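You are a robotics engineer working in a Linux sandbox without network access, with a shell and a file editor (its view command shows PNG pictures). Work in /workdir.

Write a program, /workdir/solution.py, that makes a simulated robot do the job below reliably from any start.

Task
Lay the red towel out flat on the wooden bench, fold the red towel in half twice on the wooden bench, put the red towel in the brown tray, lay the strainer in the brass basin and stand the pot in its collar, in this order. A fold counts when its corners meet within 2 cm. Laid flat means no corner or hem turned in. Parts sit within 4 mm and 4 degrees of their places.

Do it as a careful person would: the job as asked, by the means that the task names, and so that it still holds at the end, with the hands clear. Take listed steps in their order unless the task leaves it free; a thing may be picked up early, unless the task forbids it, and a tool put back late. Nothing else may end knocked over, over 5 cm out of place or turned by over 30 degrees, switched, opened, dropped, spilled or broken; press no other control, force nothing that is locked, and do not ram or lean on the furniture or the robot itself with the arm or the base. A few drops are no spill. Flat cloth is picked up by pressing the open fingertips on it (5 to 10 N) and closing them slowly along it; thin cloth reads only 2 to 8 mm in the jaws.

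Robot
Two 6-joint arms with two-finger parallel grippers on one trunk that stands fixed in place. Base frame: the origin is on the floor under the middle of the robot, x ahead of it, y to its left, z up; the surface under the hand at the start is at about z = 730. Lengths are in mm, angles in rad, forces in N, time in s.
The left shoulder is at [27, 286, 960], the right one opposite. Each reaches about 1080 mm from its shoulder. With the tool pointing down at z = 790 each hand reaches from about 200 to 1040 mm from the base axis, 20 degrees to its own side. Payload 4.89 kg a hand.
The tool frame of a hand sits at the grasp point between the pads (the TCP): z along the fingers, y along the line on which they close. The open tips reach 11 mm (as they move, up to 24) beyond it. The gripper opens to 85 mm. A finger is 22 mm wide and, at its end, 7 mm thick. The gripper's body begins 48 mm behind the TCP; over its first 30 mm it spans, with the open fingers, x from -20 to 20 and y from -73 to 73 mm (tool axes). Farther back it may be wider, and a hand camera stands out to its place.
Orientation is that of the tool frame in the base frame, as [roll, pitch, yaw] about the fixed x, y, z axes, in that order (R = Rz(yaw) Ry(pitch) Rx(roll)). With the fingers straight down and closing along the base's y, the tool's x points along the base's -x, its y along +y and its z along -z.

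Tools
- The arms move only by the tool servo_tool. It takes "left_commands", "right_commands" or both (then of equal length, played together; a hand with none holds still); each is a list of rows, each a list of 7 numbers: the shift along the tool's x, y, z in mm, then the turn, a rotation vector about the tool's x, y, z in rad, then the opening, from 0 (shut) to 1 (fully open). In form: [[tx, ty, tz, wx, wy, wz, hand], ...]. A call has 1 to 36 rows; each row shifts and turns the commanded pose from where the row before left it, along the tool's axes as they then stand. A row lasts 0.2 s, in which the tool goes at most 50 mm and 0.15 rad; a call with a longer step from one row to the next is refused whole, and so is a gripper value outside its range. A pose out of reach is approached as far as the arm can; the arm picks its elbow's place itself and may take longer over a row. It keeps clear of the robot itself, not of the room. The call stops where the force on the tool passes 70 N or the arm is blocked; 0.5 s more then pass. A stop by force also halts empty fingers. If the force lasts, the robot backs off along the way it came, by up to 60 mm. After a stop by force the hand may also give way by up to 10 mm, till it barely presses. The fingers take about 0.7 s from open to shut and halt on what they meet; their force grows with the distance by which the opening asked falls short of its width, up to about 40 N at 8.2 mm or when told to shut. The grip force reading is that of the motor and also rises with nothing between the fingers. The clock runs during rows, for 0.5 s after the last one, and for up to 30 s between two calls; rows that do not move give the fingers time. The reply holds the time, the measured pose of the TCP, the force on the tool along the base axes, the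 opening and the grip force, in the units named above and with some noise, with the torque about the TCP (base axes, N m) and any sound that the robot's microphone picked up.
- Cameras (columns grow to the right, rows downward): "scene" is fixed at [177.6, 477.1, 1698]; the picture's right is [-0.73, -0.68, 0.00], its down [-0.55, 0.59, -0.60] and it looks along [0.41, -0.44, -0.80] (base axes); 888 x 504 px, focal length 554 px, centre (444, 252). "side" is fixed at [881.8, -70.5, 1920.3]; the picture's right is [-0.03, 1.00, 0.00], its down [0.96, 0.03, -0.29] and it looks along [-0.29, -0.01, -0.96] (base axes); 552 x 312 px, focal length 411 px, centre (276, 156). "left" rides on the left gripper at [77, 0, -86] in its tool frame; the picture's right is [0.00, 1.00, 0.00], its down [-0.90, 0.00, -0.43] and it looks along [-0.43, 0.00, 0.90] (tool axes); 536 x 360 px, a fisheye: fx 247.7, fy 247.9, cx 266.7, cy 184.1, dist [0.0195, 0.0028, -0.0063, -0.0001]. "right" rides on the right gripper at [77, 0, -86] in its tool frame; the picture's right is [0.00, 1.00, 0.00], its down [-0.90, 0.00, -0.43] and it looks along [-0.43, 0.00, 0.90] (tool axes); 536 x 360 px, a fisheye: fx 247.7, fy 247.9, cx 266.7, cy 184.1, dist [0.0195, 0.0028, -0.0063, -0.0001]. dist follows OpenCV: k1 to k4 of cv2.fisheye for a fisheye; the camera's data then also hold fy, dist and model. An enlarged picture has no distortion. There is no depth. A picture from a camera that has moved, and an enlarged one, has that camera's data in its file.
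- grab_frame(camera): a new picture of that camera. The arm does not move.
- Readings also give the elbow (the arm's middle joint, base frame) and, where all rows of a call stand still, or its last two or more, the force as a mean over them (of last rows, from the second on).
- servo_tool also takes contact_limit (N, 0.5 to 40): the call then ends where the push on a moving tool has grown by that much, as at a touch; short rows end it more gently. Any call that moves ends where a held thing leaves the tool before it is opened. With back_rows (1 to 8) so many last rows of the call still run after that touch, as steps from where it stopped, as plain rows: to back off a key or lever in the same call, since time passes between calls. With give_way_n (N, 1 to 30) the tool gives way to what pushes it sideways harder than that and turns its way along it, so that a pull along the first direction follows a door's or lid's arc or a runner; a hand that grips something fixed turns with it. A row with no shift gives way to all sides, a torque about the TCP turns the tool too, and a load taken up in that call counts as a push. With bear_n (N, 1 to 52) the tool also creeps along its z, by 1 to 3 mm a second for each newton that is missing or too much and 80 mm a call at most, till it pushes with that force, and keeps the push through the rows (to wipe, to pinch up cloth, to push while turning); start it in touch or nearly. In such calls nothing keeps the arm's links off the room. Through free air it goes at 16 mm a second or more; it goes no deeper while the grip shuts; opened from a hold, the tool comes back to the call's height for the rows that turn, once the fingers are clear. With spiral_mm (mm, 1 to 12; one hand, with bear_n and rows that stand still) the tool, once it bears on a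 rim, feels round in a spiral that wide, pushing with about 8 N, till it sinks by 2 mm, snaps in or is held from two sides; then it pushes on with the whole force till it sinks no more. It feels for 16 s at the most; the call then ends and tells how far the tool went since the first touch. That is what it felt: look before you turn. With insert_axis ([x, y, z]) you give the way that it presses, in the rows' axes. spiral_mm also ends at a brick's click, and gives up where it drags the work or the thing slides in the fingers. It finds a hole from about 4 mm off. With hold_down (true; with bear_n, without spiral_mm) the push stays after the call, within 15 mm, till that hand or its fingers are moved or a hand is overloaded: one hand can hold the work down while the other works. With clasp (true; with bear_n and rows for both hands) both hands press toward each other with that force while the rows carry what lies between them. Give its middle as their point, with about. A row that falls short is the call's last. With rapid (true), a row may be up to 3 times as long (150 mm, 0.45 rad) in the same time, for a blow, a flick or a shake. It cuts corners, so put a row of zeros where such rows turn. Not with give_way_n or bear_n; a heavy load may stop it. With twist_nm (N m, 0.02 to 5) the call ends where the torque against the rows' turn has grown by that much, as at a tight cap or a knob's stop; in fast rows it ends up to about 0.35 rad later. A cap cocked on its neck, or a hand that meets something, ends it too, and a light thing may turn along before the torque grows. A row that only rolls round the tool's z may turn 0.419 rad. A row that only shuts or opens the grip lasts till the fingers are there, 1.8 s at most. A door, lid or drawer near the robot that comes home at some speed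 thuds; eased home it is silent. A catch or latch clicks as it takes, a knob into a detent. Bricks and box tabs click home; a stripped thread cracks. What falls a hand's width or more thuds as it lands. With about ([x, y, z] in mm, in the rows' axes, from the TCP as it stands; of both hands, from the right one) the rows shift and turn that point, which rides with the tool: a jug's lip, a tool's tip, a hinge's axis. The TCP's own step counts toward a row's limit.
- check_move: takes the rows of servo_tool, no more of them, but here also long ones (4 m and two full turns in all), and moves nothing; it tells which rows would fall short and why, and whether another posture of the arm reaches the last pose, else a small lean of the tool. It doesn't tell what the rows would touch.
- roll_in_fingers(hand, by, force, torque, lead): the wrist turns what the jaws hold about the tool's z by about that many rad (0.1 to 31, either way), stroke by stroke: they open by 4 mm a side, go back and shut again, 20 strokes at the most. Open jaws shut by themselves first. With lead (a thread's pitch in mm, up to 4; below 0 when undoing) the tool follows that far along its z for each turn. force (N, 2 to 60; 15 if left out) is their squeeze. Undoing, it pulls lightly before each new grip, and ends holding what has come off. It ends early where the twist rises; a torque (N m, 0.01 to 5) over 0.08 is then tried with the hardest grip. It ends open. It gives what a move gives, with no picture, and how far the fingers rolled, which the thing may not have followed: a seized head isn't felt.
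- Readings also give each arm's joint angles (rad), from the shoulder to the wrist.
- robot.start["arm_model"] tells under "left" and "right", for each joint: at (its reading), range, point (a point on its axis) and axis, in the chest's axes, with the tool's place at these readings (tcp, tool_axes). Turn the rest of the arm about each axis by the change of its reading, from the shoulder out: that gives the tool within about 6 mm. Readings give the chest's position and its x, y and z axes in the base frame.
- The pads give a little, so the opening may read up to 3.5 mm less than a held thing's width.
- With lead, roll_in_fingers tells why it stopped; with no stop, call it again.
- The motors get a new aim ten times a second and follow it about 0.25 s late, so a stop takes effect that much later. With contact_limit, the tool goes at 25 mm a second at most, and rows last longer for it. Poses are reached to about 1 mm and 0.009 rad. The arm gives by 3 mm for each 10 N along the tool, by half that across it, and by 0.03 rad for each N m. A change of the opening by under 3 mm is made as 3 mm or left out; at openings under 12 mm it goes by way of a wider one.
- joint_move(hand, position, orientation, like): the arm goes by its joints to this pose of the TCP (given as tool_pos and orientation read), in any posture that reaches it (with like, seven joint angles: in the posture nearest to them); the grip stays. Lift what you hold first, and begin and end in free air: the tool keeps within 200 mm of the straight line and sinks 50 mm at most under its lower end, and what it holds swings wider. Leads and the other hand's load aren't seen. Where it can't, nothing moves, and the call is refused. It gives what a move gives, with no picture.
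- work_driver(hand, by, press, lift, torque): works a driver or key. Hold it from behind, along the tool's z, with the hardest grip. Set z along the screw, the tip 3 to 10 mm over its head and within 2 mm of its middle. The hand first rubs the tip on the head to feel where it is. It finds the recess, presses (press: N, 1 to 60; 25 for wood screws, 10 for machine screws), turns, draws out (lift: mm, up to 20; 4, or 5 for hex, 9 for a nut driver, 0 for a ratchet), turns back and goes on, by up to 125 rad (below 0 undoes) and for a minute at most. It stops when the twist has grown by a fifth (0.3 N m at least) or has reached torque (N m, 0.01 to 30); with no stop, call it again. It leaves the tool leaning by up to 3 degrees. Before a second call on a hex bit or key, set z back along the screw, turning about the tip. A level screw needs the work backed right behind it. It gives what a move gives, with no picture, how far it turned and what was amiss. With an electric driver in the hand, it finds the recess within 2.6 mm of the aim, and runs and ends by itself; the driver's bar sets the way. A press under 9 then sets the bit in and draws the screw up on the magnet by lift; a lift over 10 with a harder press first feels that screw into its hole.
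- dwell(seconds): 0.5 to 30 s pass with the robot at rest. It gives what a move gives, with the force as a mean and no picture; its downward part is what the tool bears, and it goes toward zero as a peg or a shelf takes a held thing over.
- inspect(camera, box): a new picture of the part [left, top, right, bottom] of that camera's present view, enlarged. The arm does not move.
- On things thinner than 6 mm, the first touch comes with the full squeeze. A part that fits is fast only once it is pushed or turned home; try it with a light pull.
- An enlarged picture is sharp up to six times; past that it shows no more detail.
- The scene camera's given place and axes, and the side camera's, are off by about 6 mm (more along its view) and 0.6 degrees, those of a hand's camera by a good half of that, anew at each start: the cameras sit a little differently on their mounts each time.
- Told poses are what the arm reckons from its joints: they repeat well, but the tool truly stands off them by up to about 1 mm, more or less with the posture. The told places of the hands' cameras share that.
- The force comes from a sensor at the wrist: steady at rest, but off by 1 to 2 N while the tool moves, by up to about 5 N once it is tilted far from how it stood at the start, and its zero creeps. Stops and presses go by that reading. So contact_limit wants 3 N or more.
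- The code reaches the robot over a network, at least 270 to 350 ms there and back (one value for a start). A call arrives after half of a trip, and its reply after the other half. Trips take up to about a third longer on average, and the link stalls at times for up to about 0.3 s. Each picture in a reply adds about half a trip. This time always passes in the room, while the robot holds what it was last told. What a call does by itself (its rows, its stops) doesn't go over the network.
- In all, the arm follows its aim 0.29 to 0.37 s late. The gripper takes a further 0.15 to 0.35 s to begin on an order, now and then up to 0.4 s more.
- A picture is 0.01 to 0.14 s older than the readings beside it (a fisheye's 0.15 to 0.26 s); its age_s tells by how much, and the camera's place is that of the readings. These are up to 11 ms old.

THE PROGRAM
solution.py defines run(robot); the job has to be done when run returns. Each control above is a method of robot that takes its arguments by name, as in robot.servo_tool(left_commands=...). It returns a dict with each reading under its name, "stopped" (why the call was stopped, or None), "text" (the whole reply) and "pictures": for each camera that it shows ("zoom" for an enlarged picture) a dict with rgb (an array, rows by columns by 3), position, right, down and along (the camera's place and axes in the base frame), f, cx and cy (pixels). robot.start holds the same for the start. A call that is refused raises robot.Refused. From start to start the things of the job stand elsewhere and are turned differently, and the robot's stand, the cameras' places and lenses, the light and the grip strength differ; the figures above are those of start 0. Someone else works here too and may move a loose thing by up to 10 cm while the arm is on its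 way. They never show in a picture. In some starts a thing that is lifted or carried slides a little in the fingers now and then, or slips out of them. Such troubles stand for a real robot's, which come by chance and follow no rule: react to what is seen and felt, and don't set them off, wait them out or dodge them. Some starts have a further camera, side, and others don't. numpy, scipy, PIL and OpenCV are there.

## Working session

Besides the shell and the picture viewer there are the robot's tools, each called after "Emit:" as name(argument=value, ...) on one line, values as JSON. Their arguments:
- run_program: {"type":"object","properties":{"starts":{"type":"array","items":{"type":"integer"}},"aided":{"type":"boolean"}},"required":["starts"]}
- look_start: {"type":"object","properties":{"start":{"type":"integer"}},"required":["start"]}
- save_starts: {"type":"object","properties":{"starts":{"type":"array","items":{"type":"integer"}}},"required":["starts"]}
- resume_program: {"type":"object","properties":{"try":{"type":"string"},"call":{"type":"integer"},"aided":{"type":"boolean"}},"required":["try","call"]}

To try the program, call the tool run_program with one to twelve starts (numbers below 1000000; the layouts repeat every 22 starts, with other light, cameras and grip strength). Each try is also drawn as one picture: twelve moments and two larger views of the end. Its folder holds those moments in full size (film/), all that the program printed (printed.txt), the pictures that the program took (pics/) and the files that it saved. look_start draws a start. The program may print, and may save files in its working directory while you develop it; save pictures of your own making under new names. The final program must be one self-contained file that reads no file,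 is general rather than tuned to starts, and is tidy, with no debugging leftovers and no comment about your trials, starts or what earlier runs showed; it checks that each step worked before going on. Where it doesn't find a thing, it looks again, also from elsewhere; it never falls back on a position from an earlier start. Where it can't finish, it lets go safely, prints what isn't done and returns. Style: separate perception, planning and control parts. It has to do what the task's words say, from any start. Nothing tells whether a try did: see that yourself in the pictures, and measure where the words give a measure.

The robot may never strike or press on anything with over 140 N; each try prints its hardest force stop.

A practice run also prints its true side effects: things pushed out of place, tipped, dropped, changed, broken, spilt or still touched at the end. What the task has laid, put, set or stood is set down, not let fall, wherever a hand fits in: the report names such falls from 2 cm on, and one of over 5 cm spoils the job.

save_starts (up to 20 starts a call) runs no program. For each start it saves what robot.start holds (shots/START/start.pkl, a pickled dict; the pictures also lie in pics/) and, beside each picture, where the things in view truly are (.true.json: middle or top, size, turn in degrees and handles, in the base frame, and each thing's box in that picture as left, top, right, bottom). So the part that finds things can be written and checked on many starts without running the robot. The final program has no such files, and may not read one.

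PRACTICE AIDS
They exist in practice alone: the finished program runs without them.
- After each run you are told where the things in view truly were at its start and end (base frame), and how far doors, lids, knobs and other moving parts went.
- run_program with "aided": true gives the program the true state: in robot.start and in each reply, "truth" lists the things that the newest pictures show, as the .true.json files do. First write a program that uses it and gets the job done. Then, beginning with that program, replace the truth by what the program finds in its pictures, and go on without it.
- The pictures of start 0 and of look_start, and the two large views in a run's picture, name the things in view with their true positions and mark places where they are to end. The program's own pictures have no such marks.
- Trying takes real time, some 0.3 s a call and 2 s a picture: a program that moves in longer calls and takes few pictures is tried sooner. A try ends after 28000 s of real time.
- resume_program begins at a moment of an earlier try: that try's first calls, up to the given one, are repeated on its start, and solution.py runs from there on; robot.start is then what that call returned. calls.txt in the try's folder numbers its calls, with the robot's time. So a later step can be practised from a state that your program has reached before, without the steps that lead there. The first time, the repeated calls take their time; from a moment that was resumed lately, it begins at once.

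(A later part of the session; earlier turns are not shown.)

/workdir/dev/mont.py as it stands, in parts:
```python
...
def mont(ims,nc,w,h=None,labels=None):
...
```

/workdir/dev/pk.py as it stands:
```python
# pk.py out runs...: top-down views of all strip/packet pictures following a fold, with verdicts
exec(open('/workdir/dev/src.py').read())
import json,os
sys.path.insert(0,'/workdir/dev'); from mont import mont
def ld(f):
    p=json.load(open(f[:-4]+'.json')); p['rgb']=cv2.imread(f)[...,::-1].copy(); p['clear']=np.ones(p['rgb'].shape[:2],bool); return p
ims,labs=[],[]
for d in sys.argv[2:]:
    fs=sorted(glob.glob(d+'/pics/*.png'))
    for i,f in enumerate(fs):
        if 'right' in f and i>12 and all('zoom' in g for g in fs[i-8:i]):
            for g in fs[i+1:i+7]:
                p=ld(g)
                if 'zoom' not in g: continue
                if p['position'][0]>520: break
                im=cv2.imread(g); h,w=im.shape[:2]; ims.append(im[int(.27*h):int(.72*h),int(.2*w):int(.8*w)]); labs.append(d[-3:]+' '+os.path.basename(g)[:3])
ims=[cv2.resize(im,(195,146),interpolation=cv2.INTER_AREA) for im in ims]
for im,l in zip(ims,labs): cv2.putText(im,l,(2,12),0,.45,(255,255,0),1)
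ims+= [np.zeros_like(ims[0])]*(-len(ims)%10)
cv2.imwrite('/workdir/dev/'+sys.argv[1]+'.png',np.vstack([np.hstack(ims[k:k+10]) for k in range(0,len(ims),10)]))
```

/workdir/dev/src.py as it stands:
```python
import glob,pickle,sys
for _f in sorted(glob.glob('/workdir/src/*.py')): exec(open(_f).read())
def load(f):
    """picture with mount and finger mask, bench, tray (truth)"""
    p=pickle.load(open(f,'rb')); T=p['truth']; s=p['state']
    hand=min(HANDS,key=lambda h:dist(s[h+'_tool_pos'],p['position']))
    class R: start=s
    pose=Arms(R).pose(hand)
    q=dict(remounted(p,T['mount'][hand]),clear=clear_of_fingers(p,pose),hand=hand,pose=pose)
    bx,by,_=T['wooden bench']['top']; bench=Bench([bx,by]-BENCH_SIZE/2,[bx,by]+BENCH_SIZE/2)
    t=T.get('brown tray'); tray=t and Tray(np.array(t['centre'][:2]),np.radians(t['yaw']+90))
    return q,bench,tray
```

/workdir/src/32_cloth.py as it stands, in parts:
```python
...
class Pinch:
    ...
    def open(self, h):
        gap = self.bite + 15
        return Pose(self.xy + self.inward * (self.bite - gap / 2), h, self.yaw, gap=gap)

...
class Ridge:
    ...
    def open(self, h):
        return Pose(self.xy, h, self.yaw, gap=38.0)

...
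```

View /workdir/dev/m.png

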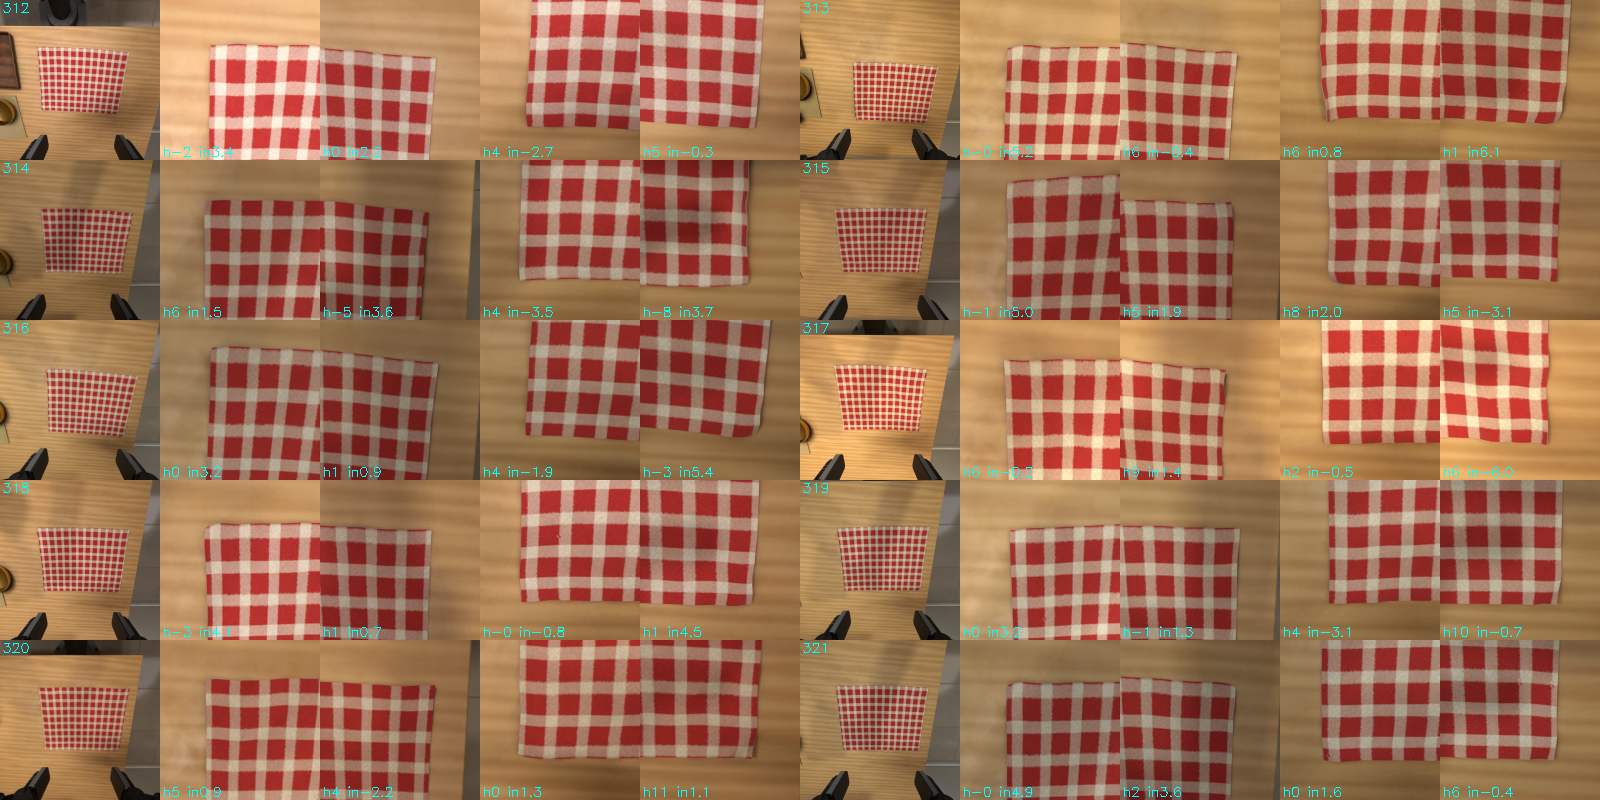

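View /workdir/dev/m2.png

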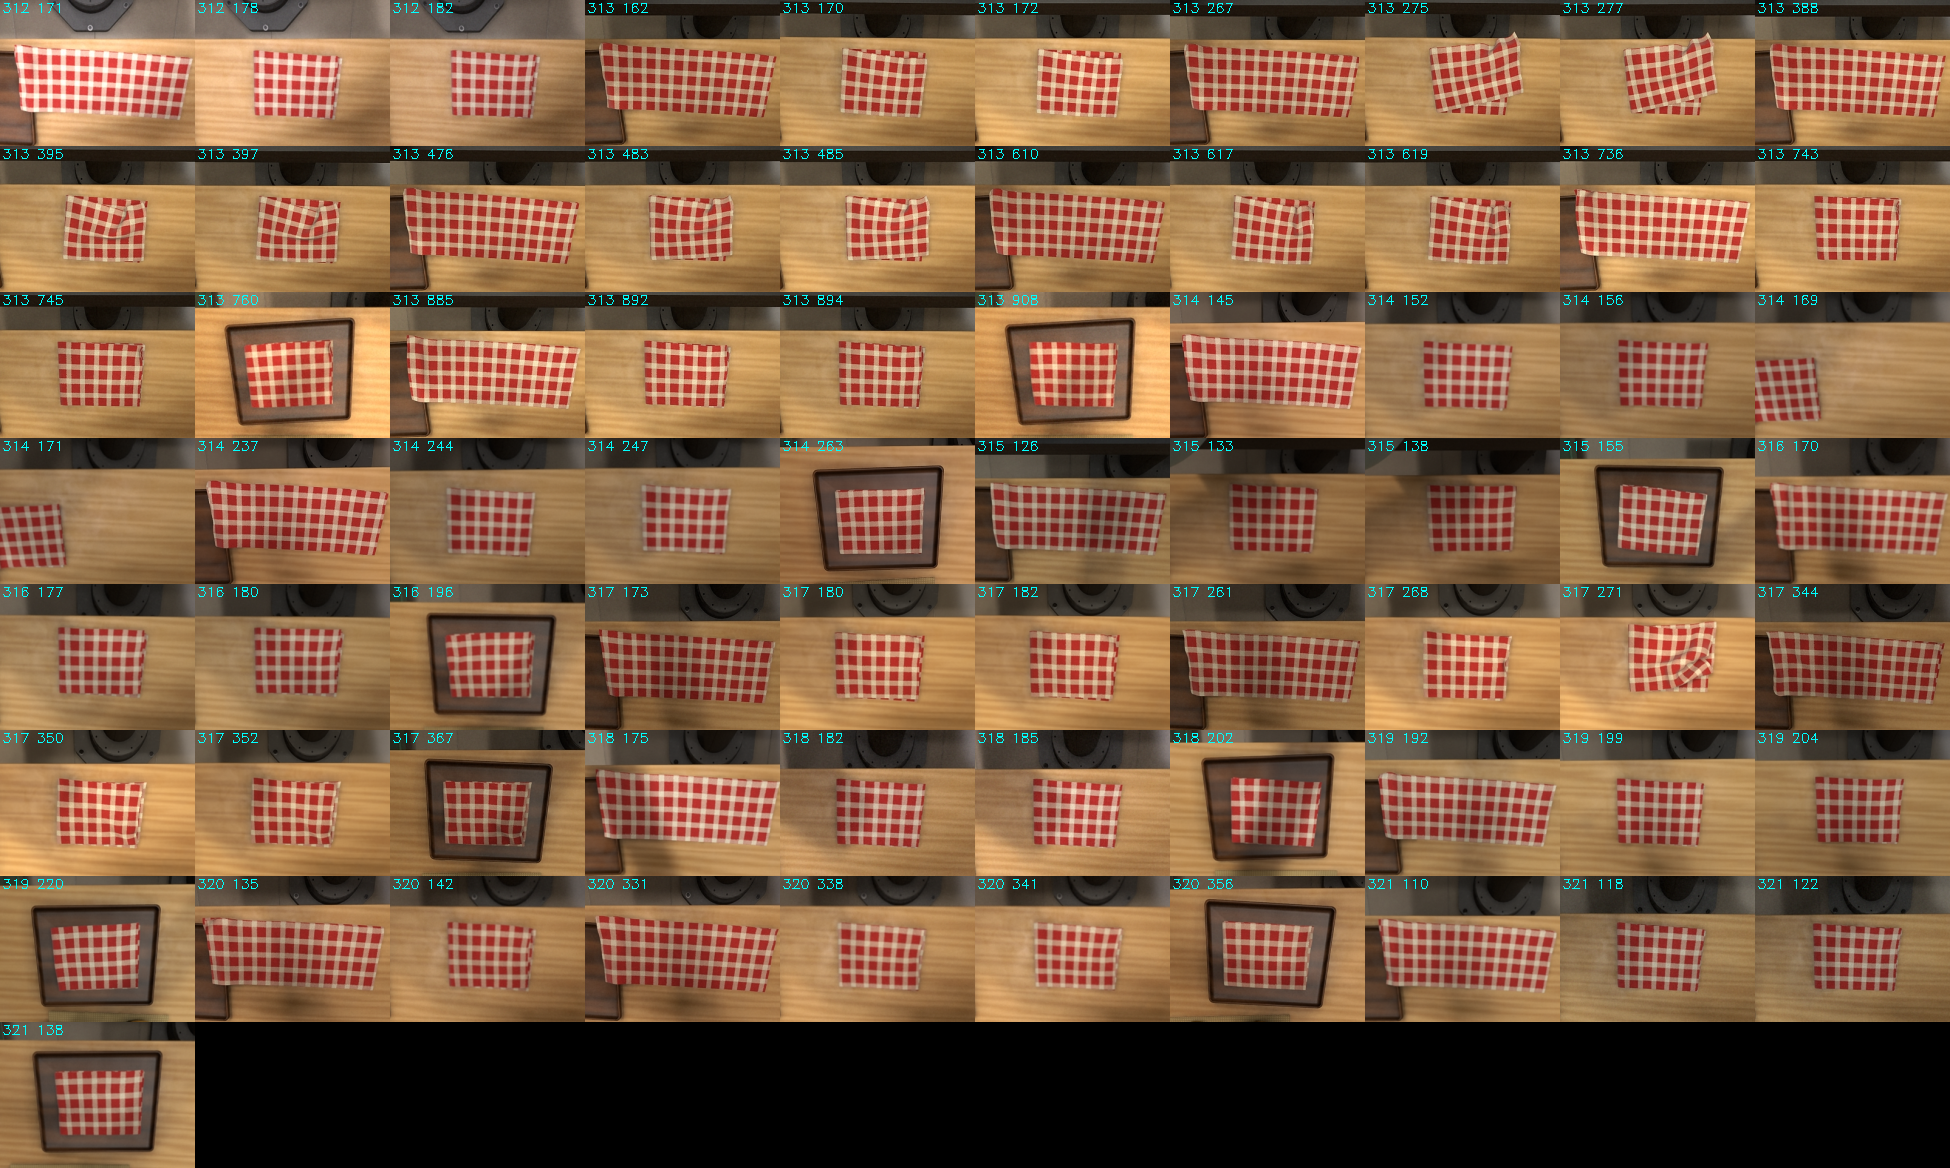

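View /workdir/runs/131_start313/film.png

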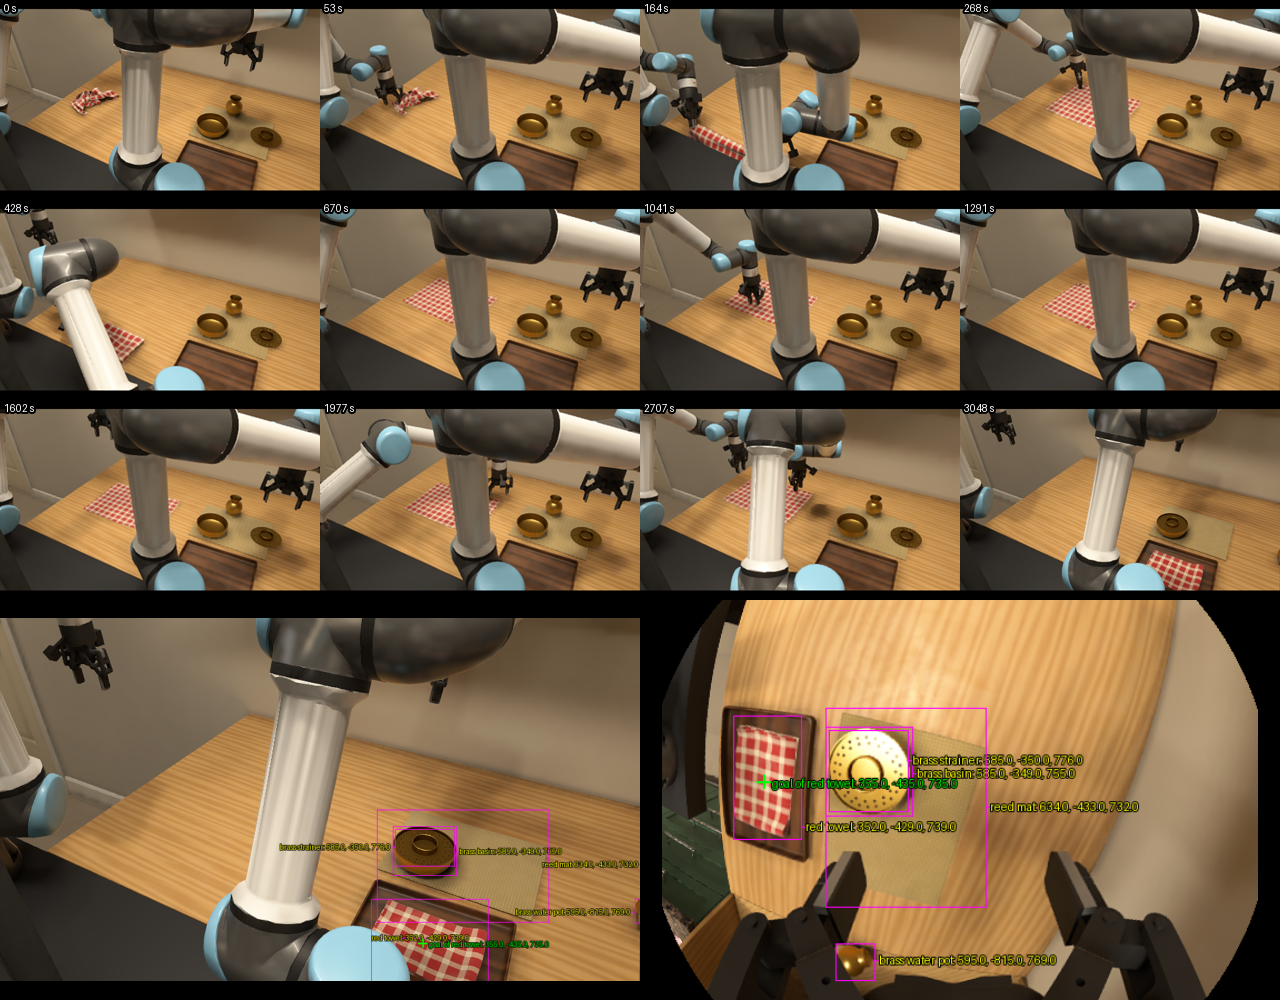

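```bash
cd /workdir; cat src/60_brass.py; grep -n "def spot_part" -A32 src/24_brass.py; tail -62 runs/131_start313/calls.txt | tr '\n' ';'
```

```text
# ---------------------------------------------------------------------------
# The job: the brass parts
# ---------------------------------------------------------------------------

class BrassWork:
    """The right hand does all of this."""

    def __init__(self, arms, eyes, scene):
        self.arms, self.eyes, self.scene, self.parts = arms, eyes, scene, scene.parts
        self.calibrated = False

    def pose(self):
        return self.arms.pose('right')

    def go(self, *poses, step=44.0, rows=1, **options):
        return self.arms.go(*(Leg({'right': pose}, step, rows) for pose in poses), **options)

    def others(self, *parts):
        return [other for other in self.parts.values() if all(other.clearance(part.xy) > 0 for part in parts)]

    def pictures_of(self, part):
        pictures, middle = [], part.on_axis(part.height / 2)
        for pose in side_views(part, self.others(part), self.scene.bench):
            self.go(pose)
            pictures.append(self.eyes.close_up('right', middle + 1.5 * (part.surface() - middle)))
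        return pictures

    def measured(self, part, pictures, least=0.4, may_be_upset=False):
        best = fit_part(part, pictures)
        if best.share < least and may_be_upset:
            best = max((fit_part(guess, pictures) for guess in upsets(part)), key=lambda fit: fit.share)
        if best.share < least:
            raise Trouble(f'the {part.name} is not where it was')
        return best.part

    def hover(self, grip):
        """Bring the open hand near this grip and take a picture from there."""
        over = grip.backed(55)
        self.go(over.but(h=max(over.h, 145)), over)
        return self.eyes.frame('right')

    def calibrate(self):
        strainer = self.parts['strainer']
        pictures = [*self.pictures_of(strainer), self.hover(grip_pose(strainer, self.others(strainer)))]
        self.go(self.pose().but(h=145))
        fit = fit_part(strainer, pictures, with_mount=True)
        if fit.share < 0.5 or np.linalg.norm(fit.mount[:3]) > 20:
            raise Trouble('the strainer is not where it was')
        self.parts['strainer'], self.calibrated = fit.part, True
        self.eyes.mount['right'] += fit.mount

    def grip(self, part, pose):
        width = 2 * part.profile[-1][0]
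        if self.go(pose, step=5, contact_limit=6):
            raise Trouble(f'the fingers met the {part.name} from above')
        self.go(pose.but(gap=width), pose.but(gap=width, squeeze=True), rows=3)
        if abs(self.arms.opening('right') - width) > 5:
            raise Trouble(f'the {part.name} was not caught')

    def lift(self, part, z):
        """Raise the held part till its foot is at z, and level it. Returns where it then is."""
        start = self.pose()
        goal = replace(part, foot=np.array([*part.foot[:2], z]), lean=np.zeros(2))
        self.go(start.shifted([0, 0, (z - part.foot[2]) / 2]), pose_to_set(part, start, goal), step=20)
        return carried(part, start, self.pose())

    def carry(self, part, pose, others):
        start = self.pose()
        places = [*way_round(start.xy, pose.xy, part.radius, others), pose.xy]
        self.go(*(start.but(xy=xy) for xy in places), pose, step=25)

    def lower(self, pose):
        if not self.go(pose, step=3, contact_limit=5):
            raise Trouble('there is nothing to set the part on')

    def let_go(self):
        pose = self.pose().but(gap=80.0, squeeze=False)
        self.go(pose.backed(5), rows=4)
        self.go(pose.backed(50), pose.backed(50).but(h=max(pose.h + 50, 145)))

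    def stand_up(self, pot):
        grip, *turning = righting(pot)
        self.measured(pot, [self.hover(grip)])
        self.grip(pot, grip)
        self.go(*(pose.but(gap=self.pose().gap, squeeze=True) for pose in turning), step=20)
        self.lower(self.pose().shifted([0, 0, -35]))
        self.let_go()

    def held_above(self, part, z):
        """Lift the part and see how it sits in the fingers. One picture cannot tell a slight lean."""
        seen = self.measured(self.lift(part, z), [self.eyes.frame('right')])
        if np.hypot(*seen.lean) < 0.07:
            seen = seen.put(seen.middle, (0, 0))
        return self.lift(seen, z) if seen.foot[2] < z - 5 else seen

    def touch_down(self, pose, depth):
        """Lower the held part onto what is under it at this pose. Returns how far above the pose it stopped."""
        self.go(self.pose().backed(6), pose.backed(depth + 13), step=8)
        self.lower(pose.backed(-7))
        return self.pose().h - pose.h

    def set_into(self, part, base, others):
        """A part that stops too high is on the rim, or has slid in the fingers: then it goes where it sinks deepest."""
        depth = base.height - base.seat
        held = self.held_above(part, base.surface()[:, 2].max() + 4 + part.height - part.grip)
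        seated = pose_to_set(held, self.pose(), part.seated_in(base))
        self.carry(part, seated.backed(depth + 13), others)
        if not still_there(self.parts['basin'], self.eyes.frame('right')):
            raise Trouble('the basin is not where it was')
        poses, heights = round_about(seated), []
        for pose in poses:
            heights.append(self.touch_down(pose, depth))
            if heights[-1] < max(depth / 2, max(heights) - 0.8 * depth):
                break
        else:
            if np.ptp(heights) < depth / 2:
                raise Trouble(f'the {part.name} would not go into the {base.name}')
            self.touch_down(poses[np.argmin(heights)], depth)
        self.let_go()

    def misfit(self, part):
        """Look at the part in its place. Returns the shift and the angle that it lacks."""
        basin = self.parts['basin']
        pictures = self.pictures_of(basin if part is STRAINER else place_of(part, basin))
        goal = place_of(part, self.measured(basin, pictures, 0.2))
        fit = (fit_collar if part is STRAINER else fit_part)(goal, pictures)
        if fit.share < 0.2:
            raise Trouble(f'the {part.name} is not seen in its place')
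        self.parts[part.name] = fit.part
        return goal.foot - fit.part.foot, dist(goal.lean, fit.part.lean)

    def check_seat(self, part):
        """A part that sits level but to one side is slid to the middle; one that sits askew is gripped again."""
        for slid in (False, True):
            shift, tilt = self.misfit(part)
            if tilt < 0.06 and np.linalg.norm(shift) < (3.8 if slid else 2.9):
                return
            grip = grip_pose(self.parts[part.name], [])
            self.hover(grip)
            self.grip(part, grip)
            if slid or tilt >= 0.06 or abs(shift[2]) > 2.5:
                raise Trouble(f'the {part.name} sits askew')
            self.go(self.pose().but(xy=grip.xy + shift[:2]).backed(1), rows=4)
            self.let_go()

    def try_to_stack(self, part):
        self.scene.find_parts(*{BASIN, part, POT})
        if not self.calibrated:
            self.calibrate()
        pictures = self.pictures_of(self.parts['basin'])
        basin = self.parts['basin'] = self.measured(self.parts['basin'], pictures)
        base = basin if part is STRAINER else fit_collar(place_of(STRAINER, basin), pictures).part
        pictures = self.pictures_of(self.parts[part.name])
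        loose = self.measured(self.parts[part.name], pictures, may_be_upset=True)
        if np.hypot(*loose.lean) > 0.8:
            self.stand_up(loose)
            raise Trouble(f'the {part.name} had fallen over')
        grip, others = grip_pose(loose, self.others(loose)), self.others(loose, base)
        loose = self.measured(loose, [*pictures, self.hover(grip)])
        self.grip(loose, grip)
        taken = self.pose()
        try:
            self.set_into(loose, base, others)
            self.check_seat(part)
        except Trouble:
            if self.pose().squeeze and self.arms.holds('right', 20):
                self.go(self.pose().backed(25), step=10)
                self.carry(part, taken.backed(35), others)
                self.lower(taken.backed(-15))
            raise

    def stack(self, part):
        retry(7, partial(self.try_to_stack, part), self.let_go)


64:def spot_part(picture, bench, part):
65-    """The part roughly where a picture from above shows it, or None."""
66-    h = max(part.profile)[1] + 4
67-    view = Map(picture, bench.low, bench.high, 2.0, h)
68-    brass = ndimage.binary_fill_holes((view.yellow > view.wood()[2] + 0.25) | (view.rgb[..., 1] > 228))
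69-    score, xy = view.best_match(brass, part.put(np.zeros(3), (0, 0)).clearance)
70-    return part.put(at_height(xy, h), (0, 0)) if score > 0.55 else None
71-
72-
73-def upsets(part):
74-    """The ways in which a part that has fallen about there may lie."""
75-    h = 3 + part.radius * np.sin(part.upset)
76-    return [part.put(at_height(part.xy, h), part.upset * way) for way in direction(np.arange(0, 6.2, np.pi / 6))]
77-
78-
79-def silhouette(part, picture):
80-    """The part's points that make its outline in a picture: in its own frame, in pixels, and the way out there."""
81-    rings = part.rings()
82-    pixels = project(picture, part.place(rings))
83-    outward = unit(np.roll(pixels, 1, 1) - np.roll(pixels, -1, 1))[..., ::-1] * [1, -1]
84-    outward *= np.sign((outward * (pixels - pixels.mean(1, keepdims=True))).sum(-1, keepdims=True))
85-    fine = (pixels - pixels.min((0, 1))) * 980 / np.ptp(pixels, axis=(0, 1)).max() + 10.5
86-    body = np.zeros((1000, 1000), np.uint8)
87-    for band in zip(fine, fine[1:]):
88-        cv2.fillConvexPoly(body, cv2.convexHull(np.vstack(band).astype(np.int32)), 1)
89-    column, row = np.moveaxis((fine + 2 * outward).astype(int), -1, 0)
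90-    keep = (body[row, column] == 0) & sees(picture, pixels + 4 * outward) & sees(picture, pixels - 4 * outward)
91-    return rings[keep], pixels[keep], outward[keep]
92-
93-
94-def brass_edges(picture, pixels, outward, reach):
95-    """How far outward of these pixels, within reach, the brass ends, and whether it is seen to end at all."""
96-    yellow = colour_layers(picture['rgb'])[2]
889 2932.3 s servo_tool;890 2935.3 s servo_tool;891 2935.7 s grab_frame;892 2939.1 s servo_tool;893 2939.5 s grab_frame;894 2942.9 s servo_tool;895 2943.3 s grab_frame;896 2946.8 s servo_tool;897 2947.1 s grab_frame;898 2949.8 s servo_tool;899 2951.3 s servo_tool;900 2954.5 s servo_tool;901 2954.8 s grab_frame;902 2958.3 s servo_tool;903 2958.7 s grab_frame;904 2962.1 s servo_tool;905 2962.5 s grab_frame;906 2965.9 s servo_tool;907 2966.2 s grab_frame;908 2968.8 s servo_tool;909 2970.4 s servo_tool;910 2973.6 s servo_tool;911 2973.9 s grab_frame;912 2977.4 s servo_tool;913 2977.8 s grab_frame;914 2981.1 s servo_tool;915 2981.4 s grab_frame;916 2984.9 s servo_tool;917 2985.2 s grab_frame;918 2987.8 s servo_tool;919 2989.4 s servo_tool;920 2992.6 s servo_tool;921 2992.9 s grab_frame;922 2996.3 s servo_tool;923 2996.7 s grab_frame;924 3000.2 s servo_tool;925 3000.5 s grab_frame;926 3003.8 s servo_tool;927 3004.2 s grab_frame;928 3006.8 s servo_tool;929 3008.3 s servo_tool;930 3011.6 s servo_tool;931 3012.0 s grab_frame;932 3015.4 s servo_tool;933 3015.8 s grab_frame;934 3019.2 s servo_tool;935 3019.6 s grab_frame;936 3023.0 s servo_tool;937 3023.3 s grab_frame;938 3025.9 s servo_tool;939 3027.5 s servo_tool;940 3030.7 s servo_tool;941 3031.0 s grab_frame;942 3034.4 s servo_tool;943 3034.8 s grab_frame;944 3038.2 s servo_tool;945 3038.5 s grab_frame;946 3042.0 s servo_tool;947 3042.3 s grab_frame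;948 3044.3 s servo_tool;949 3045.9 s servo_tool;950 3047.9 s servo_tool;
```

Emit:
run_program(starts=[322,323,324,325], aided=false)

```text
start 322: the program ran to its end; ended at 716 s after 234 calls; force stops 0; side effects: none; picture: runs/132_start322/film.png
truly, at the start (base frame, mm): red towel middle [494.0, 95.0, 750.0], its own corners [[559.0, -6.0, 731.0], [466.0, 112.0, 731.0], [401.0, 51.0, 731.0], [600.0, 108.0, 731.0]], 23% lying open; wooden bench top [628.0, -320.0, 730.0], turned 90.0 degrees; towel tray top [362.0, -573.0, 735.0], turned -93.0 degrees; brass basin middle [592.0, -478.0, 755.0], turned -89.0 degrees; brass strainer middle [586.0, -686.0, 744.0], turned 93.0 degrees; brass water pot middle [744.0, -608.0, 783.0], turned 32.0 degrees; brown tray middle [362.0, -573.0, 741.0], turned -93.0 degrees; reed mat middle [642.0, -561.0, 732.0], turned -89.0 degrees
truly, at the end (base frame, mm): red towel middle [357.0, -572.0, 739.0], its own corners [[296.0, -470.0, 737.0], [292.0, -465.0, 743.0], [289.0, -470.0, 750.0], [295.0, -471.0, 736.0]], 26% lying open; wooden bench top [628.0, -320.0, 730.0], turned 90.0 degrees; towel tray top [362.0, -572.0, 735.0], turned -93.0 degrees; brass basin middle [592.0, -478.0, 755.0], turned -89.0 degrees; brass strainer middle [591.0, -477.0, 776.0], turned 93.0 degrees; brass water pot middle [590.0, -476.0, 818.0], turned 31.0 degrees; brown tray middle [362.0, -572.0, 741.0], turned -93.0 degrees; reed mat middle [642.0, -561.0, 732.0], turned -89.0 degrees

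start 323: the program ran to its end; ended at 912 s after 316 calls; force stops 0; side effects: none; picture: runs/132_start323/film.png
truly, at the start (base frame, mm): red towel middle [558.0, 185.0, 751.0], its own corners [[650.0, 109.0, 731.0], [524.0, 192.0, 731.0], [489.0, 122.0, 731.0], [639.0, 245.0, 731.0]], 21% lying open; wooden bench top [678.0, -270.0, 730.0], turned 90.0 degrees; towel tray top [400.0, -504.0, 735.0], turned -87.0 degrees; brass basin middle [630.0, -437.0, 755.0], turned -90.0 degrees; brass strainer middle [658.0, -650.0, 744.0], turned -84.0 degrees; brass water pot middle [814.0, -541.0, 782.0], turned -27.0 degrees; brown tray middle [400.0, -504.0, 741.0], turned -87.0 degrees; reed mat middle [678.0, -521.0, 732.0], turned -90.0 degrees
truly, at the end (base frame, mm): red towel middle [392.0, -498.0, 739.0], its own corners [[323.0, -401.0, 742.0], [323.0, -396.0, 749.0], [317.0, -406.0, 754.0], [321.0, -400.0, 736.0]], 26% lying open; wooden bench top [678.0, -270.0, 730.0], turned 90.0 degrees; towel tray top [400.0, -504.0, 735.0], turned -87.0 degrees; brass basin middle [662.0, -453.0, 755.0], turned -86.0 degrees; brass strainer middle [660.0, -454.0, 776.0], turned -78.0 degrees; brass water pot middle [661.0, -453.0, 818.0], turned -138.0 degrees; reed mat middle [678.0, -521.0, 732.0], turned -90.0 degrees; brown tray middle [400.0, -504.0, 741.0], turned -87.0 degrees

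start 324: the program ran to its end; ended at 944 s after 302 calls; force stops 0; side effects: none; picture: runs/132_start324/film.png
truly, at the start (base frame, mm): red towel middle [547.0, 225.0, 752.0], its own corners [[645.0, 166.0, 731.0], [518.0, 240.0, 732.0], [498.0, 157.0, 731.0], [614.0, 306.0, 731.0]], 21% lying open; wooden bench top [678.0, -170.0, 730.0], turned 90.0 degrees; towel tray top [419.0, -445.0, 735.0], turned -88.0 degrees; brass basin middle [645.0, -373.0, 755.0], turned 0.0 degrees; brass strainer middle [640.0, -529.0, 744.0], turned -92.0 degrees; brass water pot middle [828.0, -474.0, 782.0], turned 23.0 degrees; brown tray middle [419.0, -445.0, 741.0], turned -88.0 degrees; reed mat middle [694.0, -443.0, 732.0], turned -92.0 degrees
truly, at the end (base frame, mm): red towel middle [422.0, -440.0, 739.0], its own corners [[353.0, -342.0, 749.0], [344.0, -344.0, 737.0], [344.0, -342.0, 739.0], [357.0, -342.0, 747.0]], 27% lying open; wooden bench top [678.0, -170.0, 730.0], turned 90.0 degrees; towel tray top [419.0, -445.0, 735.0], turned -88.0 degrees; brass basin middle [645.0, -373.0, 755.0], turned 0.0 degrees; brass strainer middle [645.0, -373.0, 776.0], turned -96.0 degrees; brass water pot middle [646.0, -371.0, 818.0], turned 15.0 degrees; brown tray middle [419.0, -445.0, 741.0], turned -88.0 degrees; reed mat middle [694.0, -443.0, 732.0], turned -92.0 degrees

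start 325: the program ran to its end; ended at 585 s after 189 calls; force stops 0; side effects: none; picture: runs/132_start325/film.png
truly, at the start (base frame, mm): red towel middle [575.0, 161.0, 752.0], its own corners [[683.0, 120.0, 731.0], [543.0, 159.0, 731.0], [535.0, 87.0, 732.0], [632.0, 246.0, 731.0]], 21% lying open; wooden bench top [728.0, -270.0, 730.0], turned 90.0 degrees; towel tray top [453.0, -531.0, 735.0], turned -88.0 degrees; brass basin middle [701.0, -401.0, 755.0], turned -178.0 degrees; brass strainer middle [707.0, -705.0, 744.0], turned 91.0 degrees; brass water pot middle [872.0, -617.0, 781.0], turned 106.0 degrees; brown tray middle [453.0, -531.0, 741.0], turned -88.0 degrees; reed mat middle [733.0, -535.0, 732.0], turned -89.0 degrees
truly, at the end (base frame, mm): red towel middle [451.0, -520.0, 738.0], its own corners [[379.0, -422.0, 742.0], [376.0, -424.0, 736.0], [377.0, -421.0, 739.0], [380.0, -420.0, 740.0]], 26% lying open; wooden bench top [728.0, -270.0, 730.0], turned 90.0 degrees; towel tray top [453.0, -531.0, 735.0], turned -88.0 degrees; brass basin middle [701.0, -401.0, 755.0], turned -178.0 degrees; brass strainer middle [701.0, -401.0, 776.0], turned 91.0 degrees; brass water pot middle [700.0, -401.0, 818.0], turned 106.0 degrees; brown tray middle [453.0, -531.0, 741.0], turned -88.0 degrees; reed mat middle [733.0, -535.0, 732.0], turned -89.0 degrees
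```

```bash
cd /workdir; python3 dev/cj.py m runs/132_*; python3 dev/pk.py m2 runs/132_*; python3 - <<'E'
import glob,cv2,sys,os,numpy as np
sys.path.insert(0,'dev'); from mont import mont
from scipy.spatial.distance import pdist
key=lambda f:int(os.path.basename(f).split('_')[0])
fs=sorted(glob.glob('runs/132_start323/pics/*.png'),key=key)[-50:]+[f for f in sorted(glob.glob('runs/131_start313/pics/*.png'),key=key) if 944<=key(f)<=968]
cv2.imwrite('dev/m3.png',mont([cv2.imread(f) for f in fs],10,195,labels=[f[14:17]+' '+str(key(f)) for f in fs]))
a,b=cv2.imread('dev/m.png'),cv2.imread('dev/m2.png'); b=cv2.resize(b,(a.shape[1],b.shape[0]*a.shape[1]//b.shape[1])); cv2.imwrite('dev/m.png',np.vstack([a,b]))
K={312:[[489,-157,749],[490,-152,736],[491,-153,743],[490,-156,744]],313:[[285,-336,752],[286,-330,745],[286,-329,747],[287,-334,752]],314:[[350,-400,738],[348,-402,739],[345,-404,748],[348,-401,737]],315:[[283,-506,736],[288,-514,755],[285,-508,743],[285,-509,738]],316:[[320,-425,747],[326,-417,739],[326,-414,742],[325,-419,748]],317:[[382,-418,736],[386,-424,752],[378,-415,744],[384,-422,738]],318:[[340,-335,748],[340,-336,739],[342,-336,740],[342,-337,746]],319:[[339,-521,750],[342,-517,739],[342,-516,741],[341,-518,748]],320:[[387,-413,743],[389,-413,744],[387,-418,745],[387,-415,741]],321:[[321,-406,746],[321,-402,739],[323,-401,740],[324,-403,746]],322:[[296,-470,737],[292,-465,743],[289,-470,750],[295,-471,736]],323:[[323,-401,742],[323,-396,749],[317,-406,754],[321,-400,736]],324:[[353,-342,749],[344,-344,737],[344,-342,739],[357,-342,747]],325:[[379,-422,742],[376,-424,736],[377,-421,739],[380,-420,740]]}
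print({k:round(pdist(v).max(),1).item() for k,v in K.items()})
E
cmp solution.py runs/132_start322/solution.py && cmp solution.py runs/131_start312/solution.py && echo same; sed -n 1,36p solution.py; grep -n -i "print(\|truth\|pickle\|trial\|debug\|todo" solution.py
```

```text
322 164_zoom.png worst 0.0 h [ 6.   4.8  0.4 -1.2] in [ 1.4 -1.1 -1.   1.3]
323 140_zoom.png worst 0.0 h [0.4 3.9 5.3 3.5] in [ 4.9  0.4 -2.8 -0.4]
324 242_zoom.png worst 0.0 h [ -3.3  -0.7 -10.6  -0.7] in [ 5.7 -0.3  1.8  1.9]
325 116_zoom.png worst 0.0 h [4.4 2.7 0.  0.4] in [2.  0.1 0.7 2. ]
{312: 14.0, 313: 9.3, 314: 11.9, 315: 21.2, 316: 13.5, 317: 17.5, 318: 9.1, 319: 12.1, 320: 5.5, 321: 8.1, 322: 15.3, 323: 19.4, 324: 16.5, 325: 7.0}
same
"""Lay the towel flat, fold it twice, put it in the tray, then stack the basin, strainer and pot.

The parts, in order: geometry, perception, planning, control, the job.
Lengths are in mm and angles in rad; a height named h is counted from the bench top.
"""
from contextlib import suppress
from dataclasses import dataclass, replace
from functools import partial
from itertools import combinations, permutations, product

import cv2
import numpy as np
from scipy import ndimage, optimize
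from scipy.spatial.transform import Rotation

BENCH_Z = 730.0
BENCH_SIZE = np.array([820.0, 1220.0])
LONG, SHORT = 400.0, 300.0

HANDS = ('left', 'right')
SIDE = {'left': 1, 'right': -1}
OTHER = {'left': 'right', 'right': 'left'}
FULL_GAP = 85.0
CAMERA_IN_TOOL = np.array([77.0, 0.0, -86.0])
TOOL_DOWN = np.diag([-1.0, 1.0, -1.0])


class Trouble(Exception):
    """A step did not go as planned."""


# ---------------------------------------------------------------------------
# Geometry
# ---------------------------------------------------------------------------

def unit(v):
1858:            print(f'Stopped: {trouble}. Not done: ' + '; '.join(name for name, _ in steps[done:]) + '.')
```

View /workdir/dev/m.png

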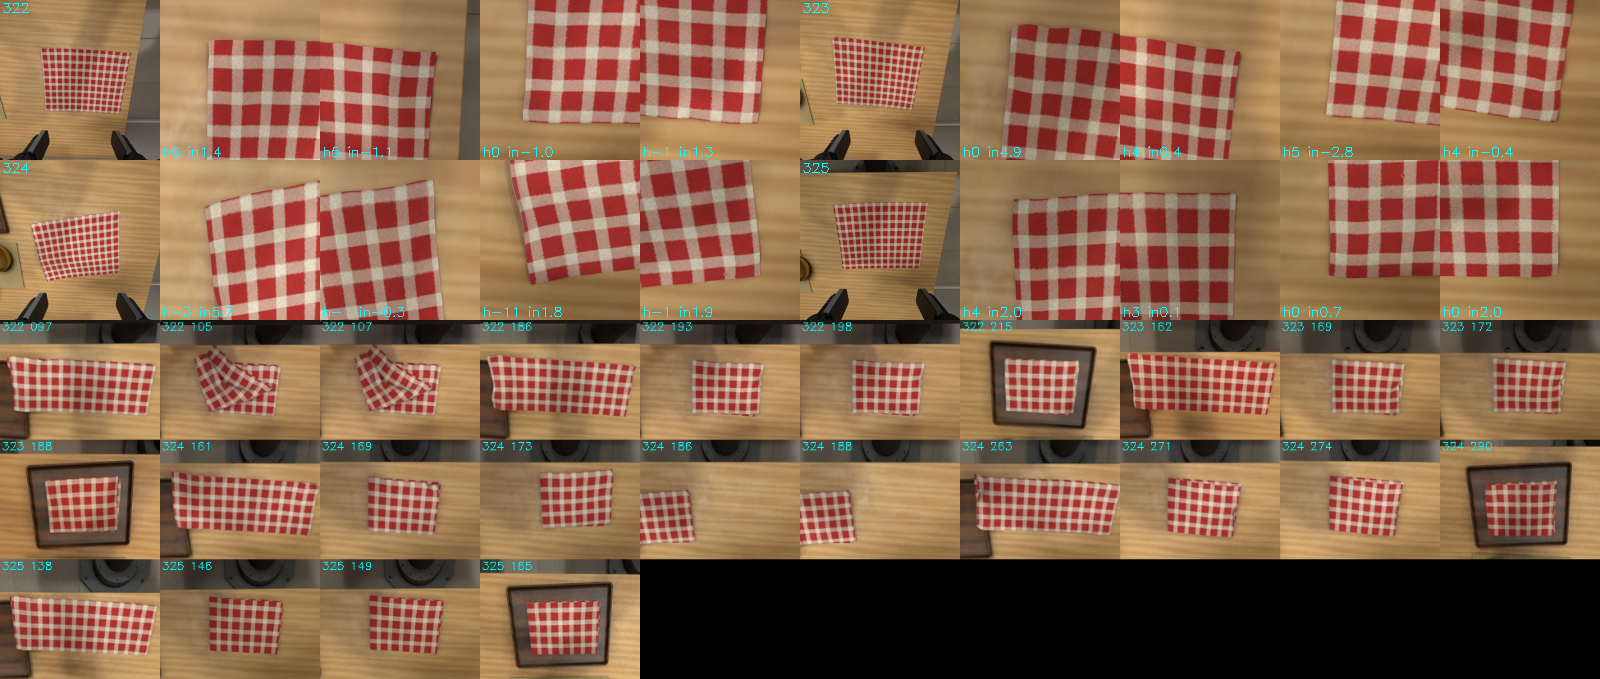

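View /workdir/dev/m3.png

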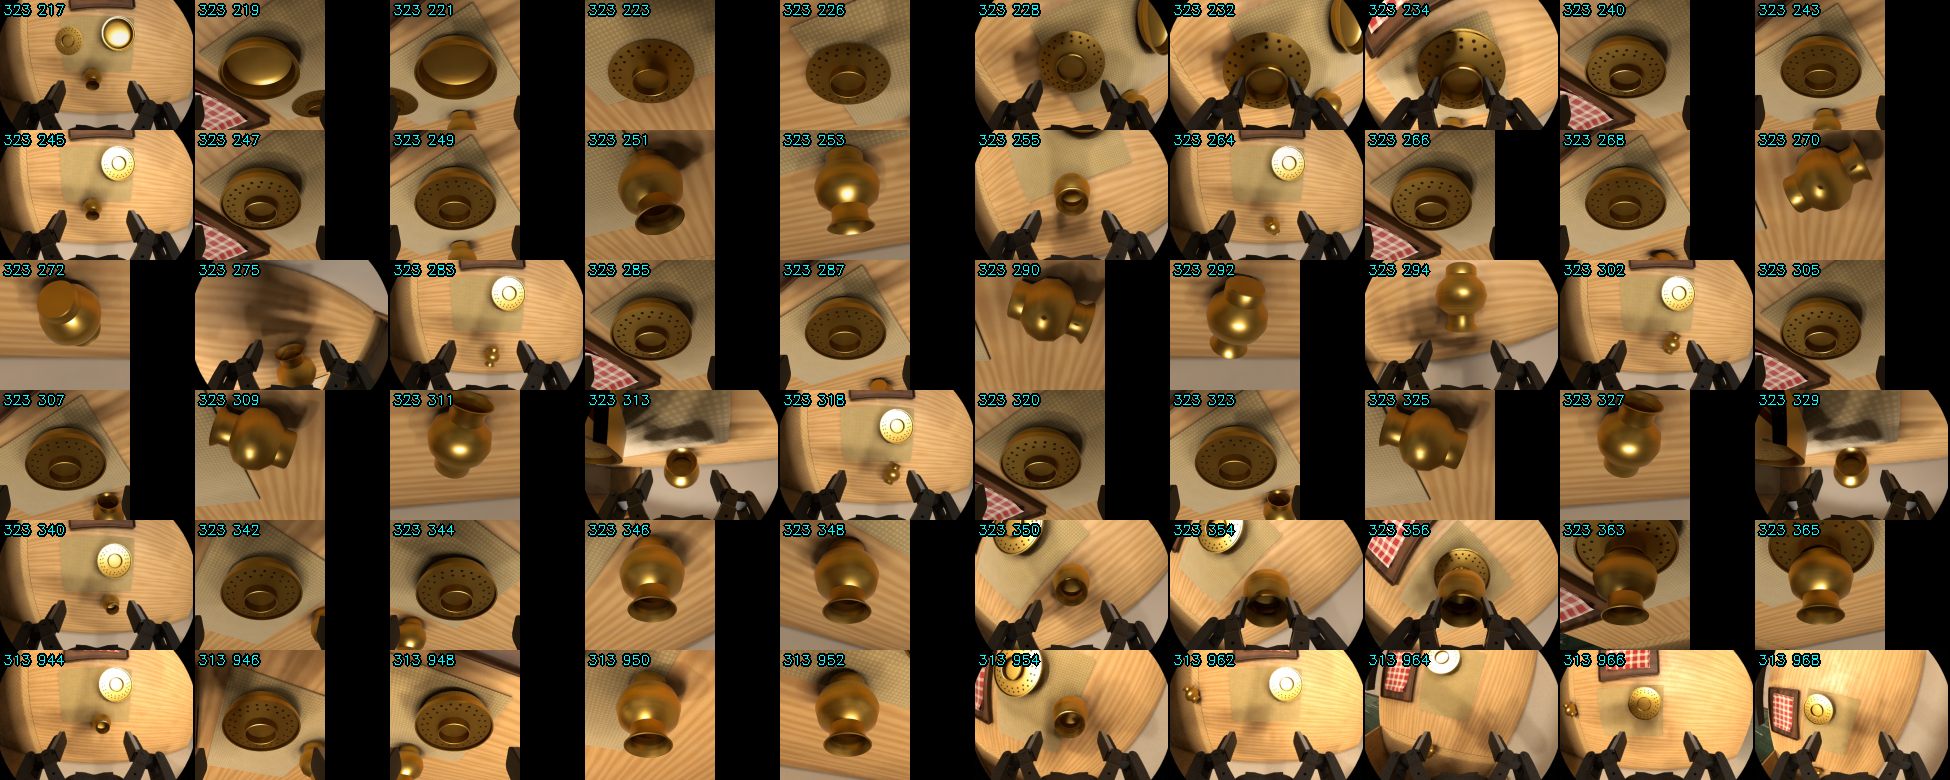

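View /workdir/runs/131_start318/film.png

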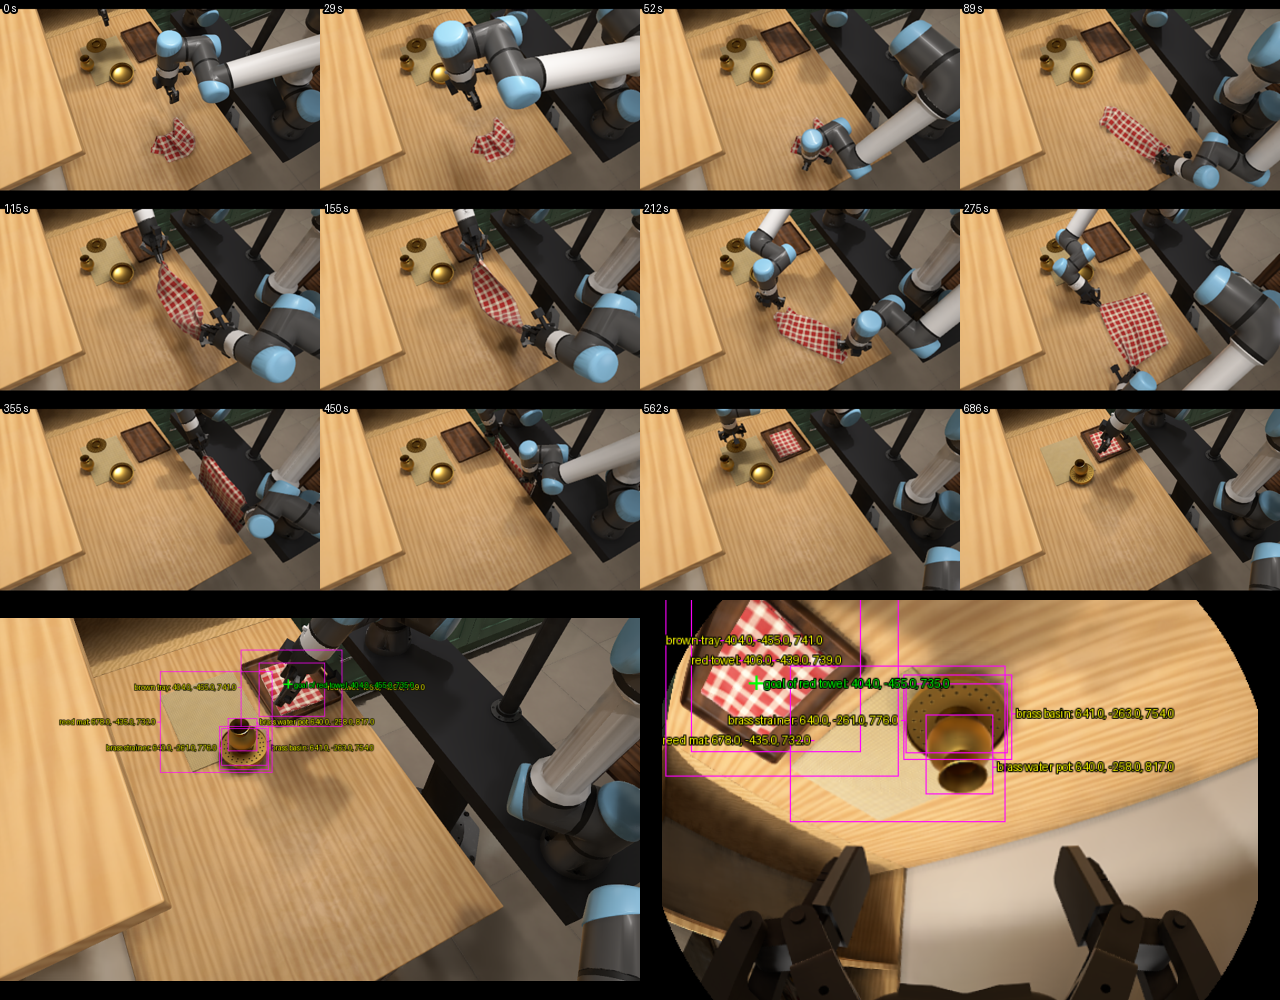

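```bash
cd /workdir; python3 - <<'E'
import glob,cv2,sys,os,json
sys.path.insert(0,'dev'); from mont import mont
key=lambda f:int(os.path.basename(f).split('_')[0]); B={}
for d in sorted(glob.glob('runs/13[12]_*')):
    fs=sorted(glob.glob(d+'/pics/*.png'),key=key); P=[json.load(open(f[:-4]+'.json')) for f in fs]
    i=max(k for k,(f,p) in enumerate(zip(fs,P)) if 'zoom' in f and p['position'][2]>1200); B[d[-3:]]=fs[i+1:]
print({k:len(v) for k,v in B.items()}); n=min(map(len,B.values()))
fs=[f for k,v in B.items() if len(v)>n and k not in('313','323') for f in v if 'right' in f]
cv2.imwrite('dev/m.png',mont([cv2.imread(f) for f in fs],10,195,labels=[f[14:17]+' '+str(key(f)) for f in fs]))
E
```

```text
{'312': 24, '313': 43, '314': 23, '315': 23, '316': 25, '317': 35, '318': 23, '319': 23, '320': 23, '321': 23, '322': 23, '323': 59, '324': 23, '325': 23}
```

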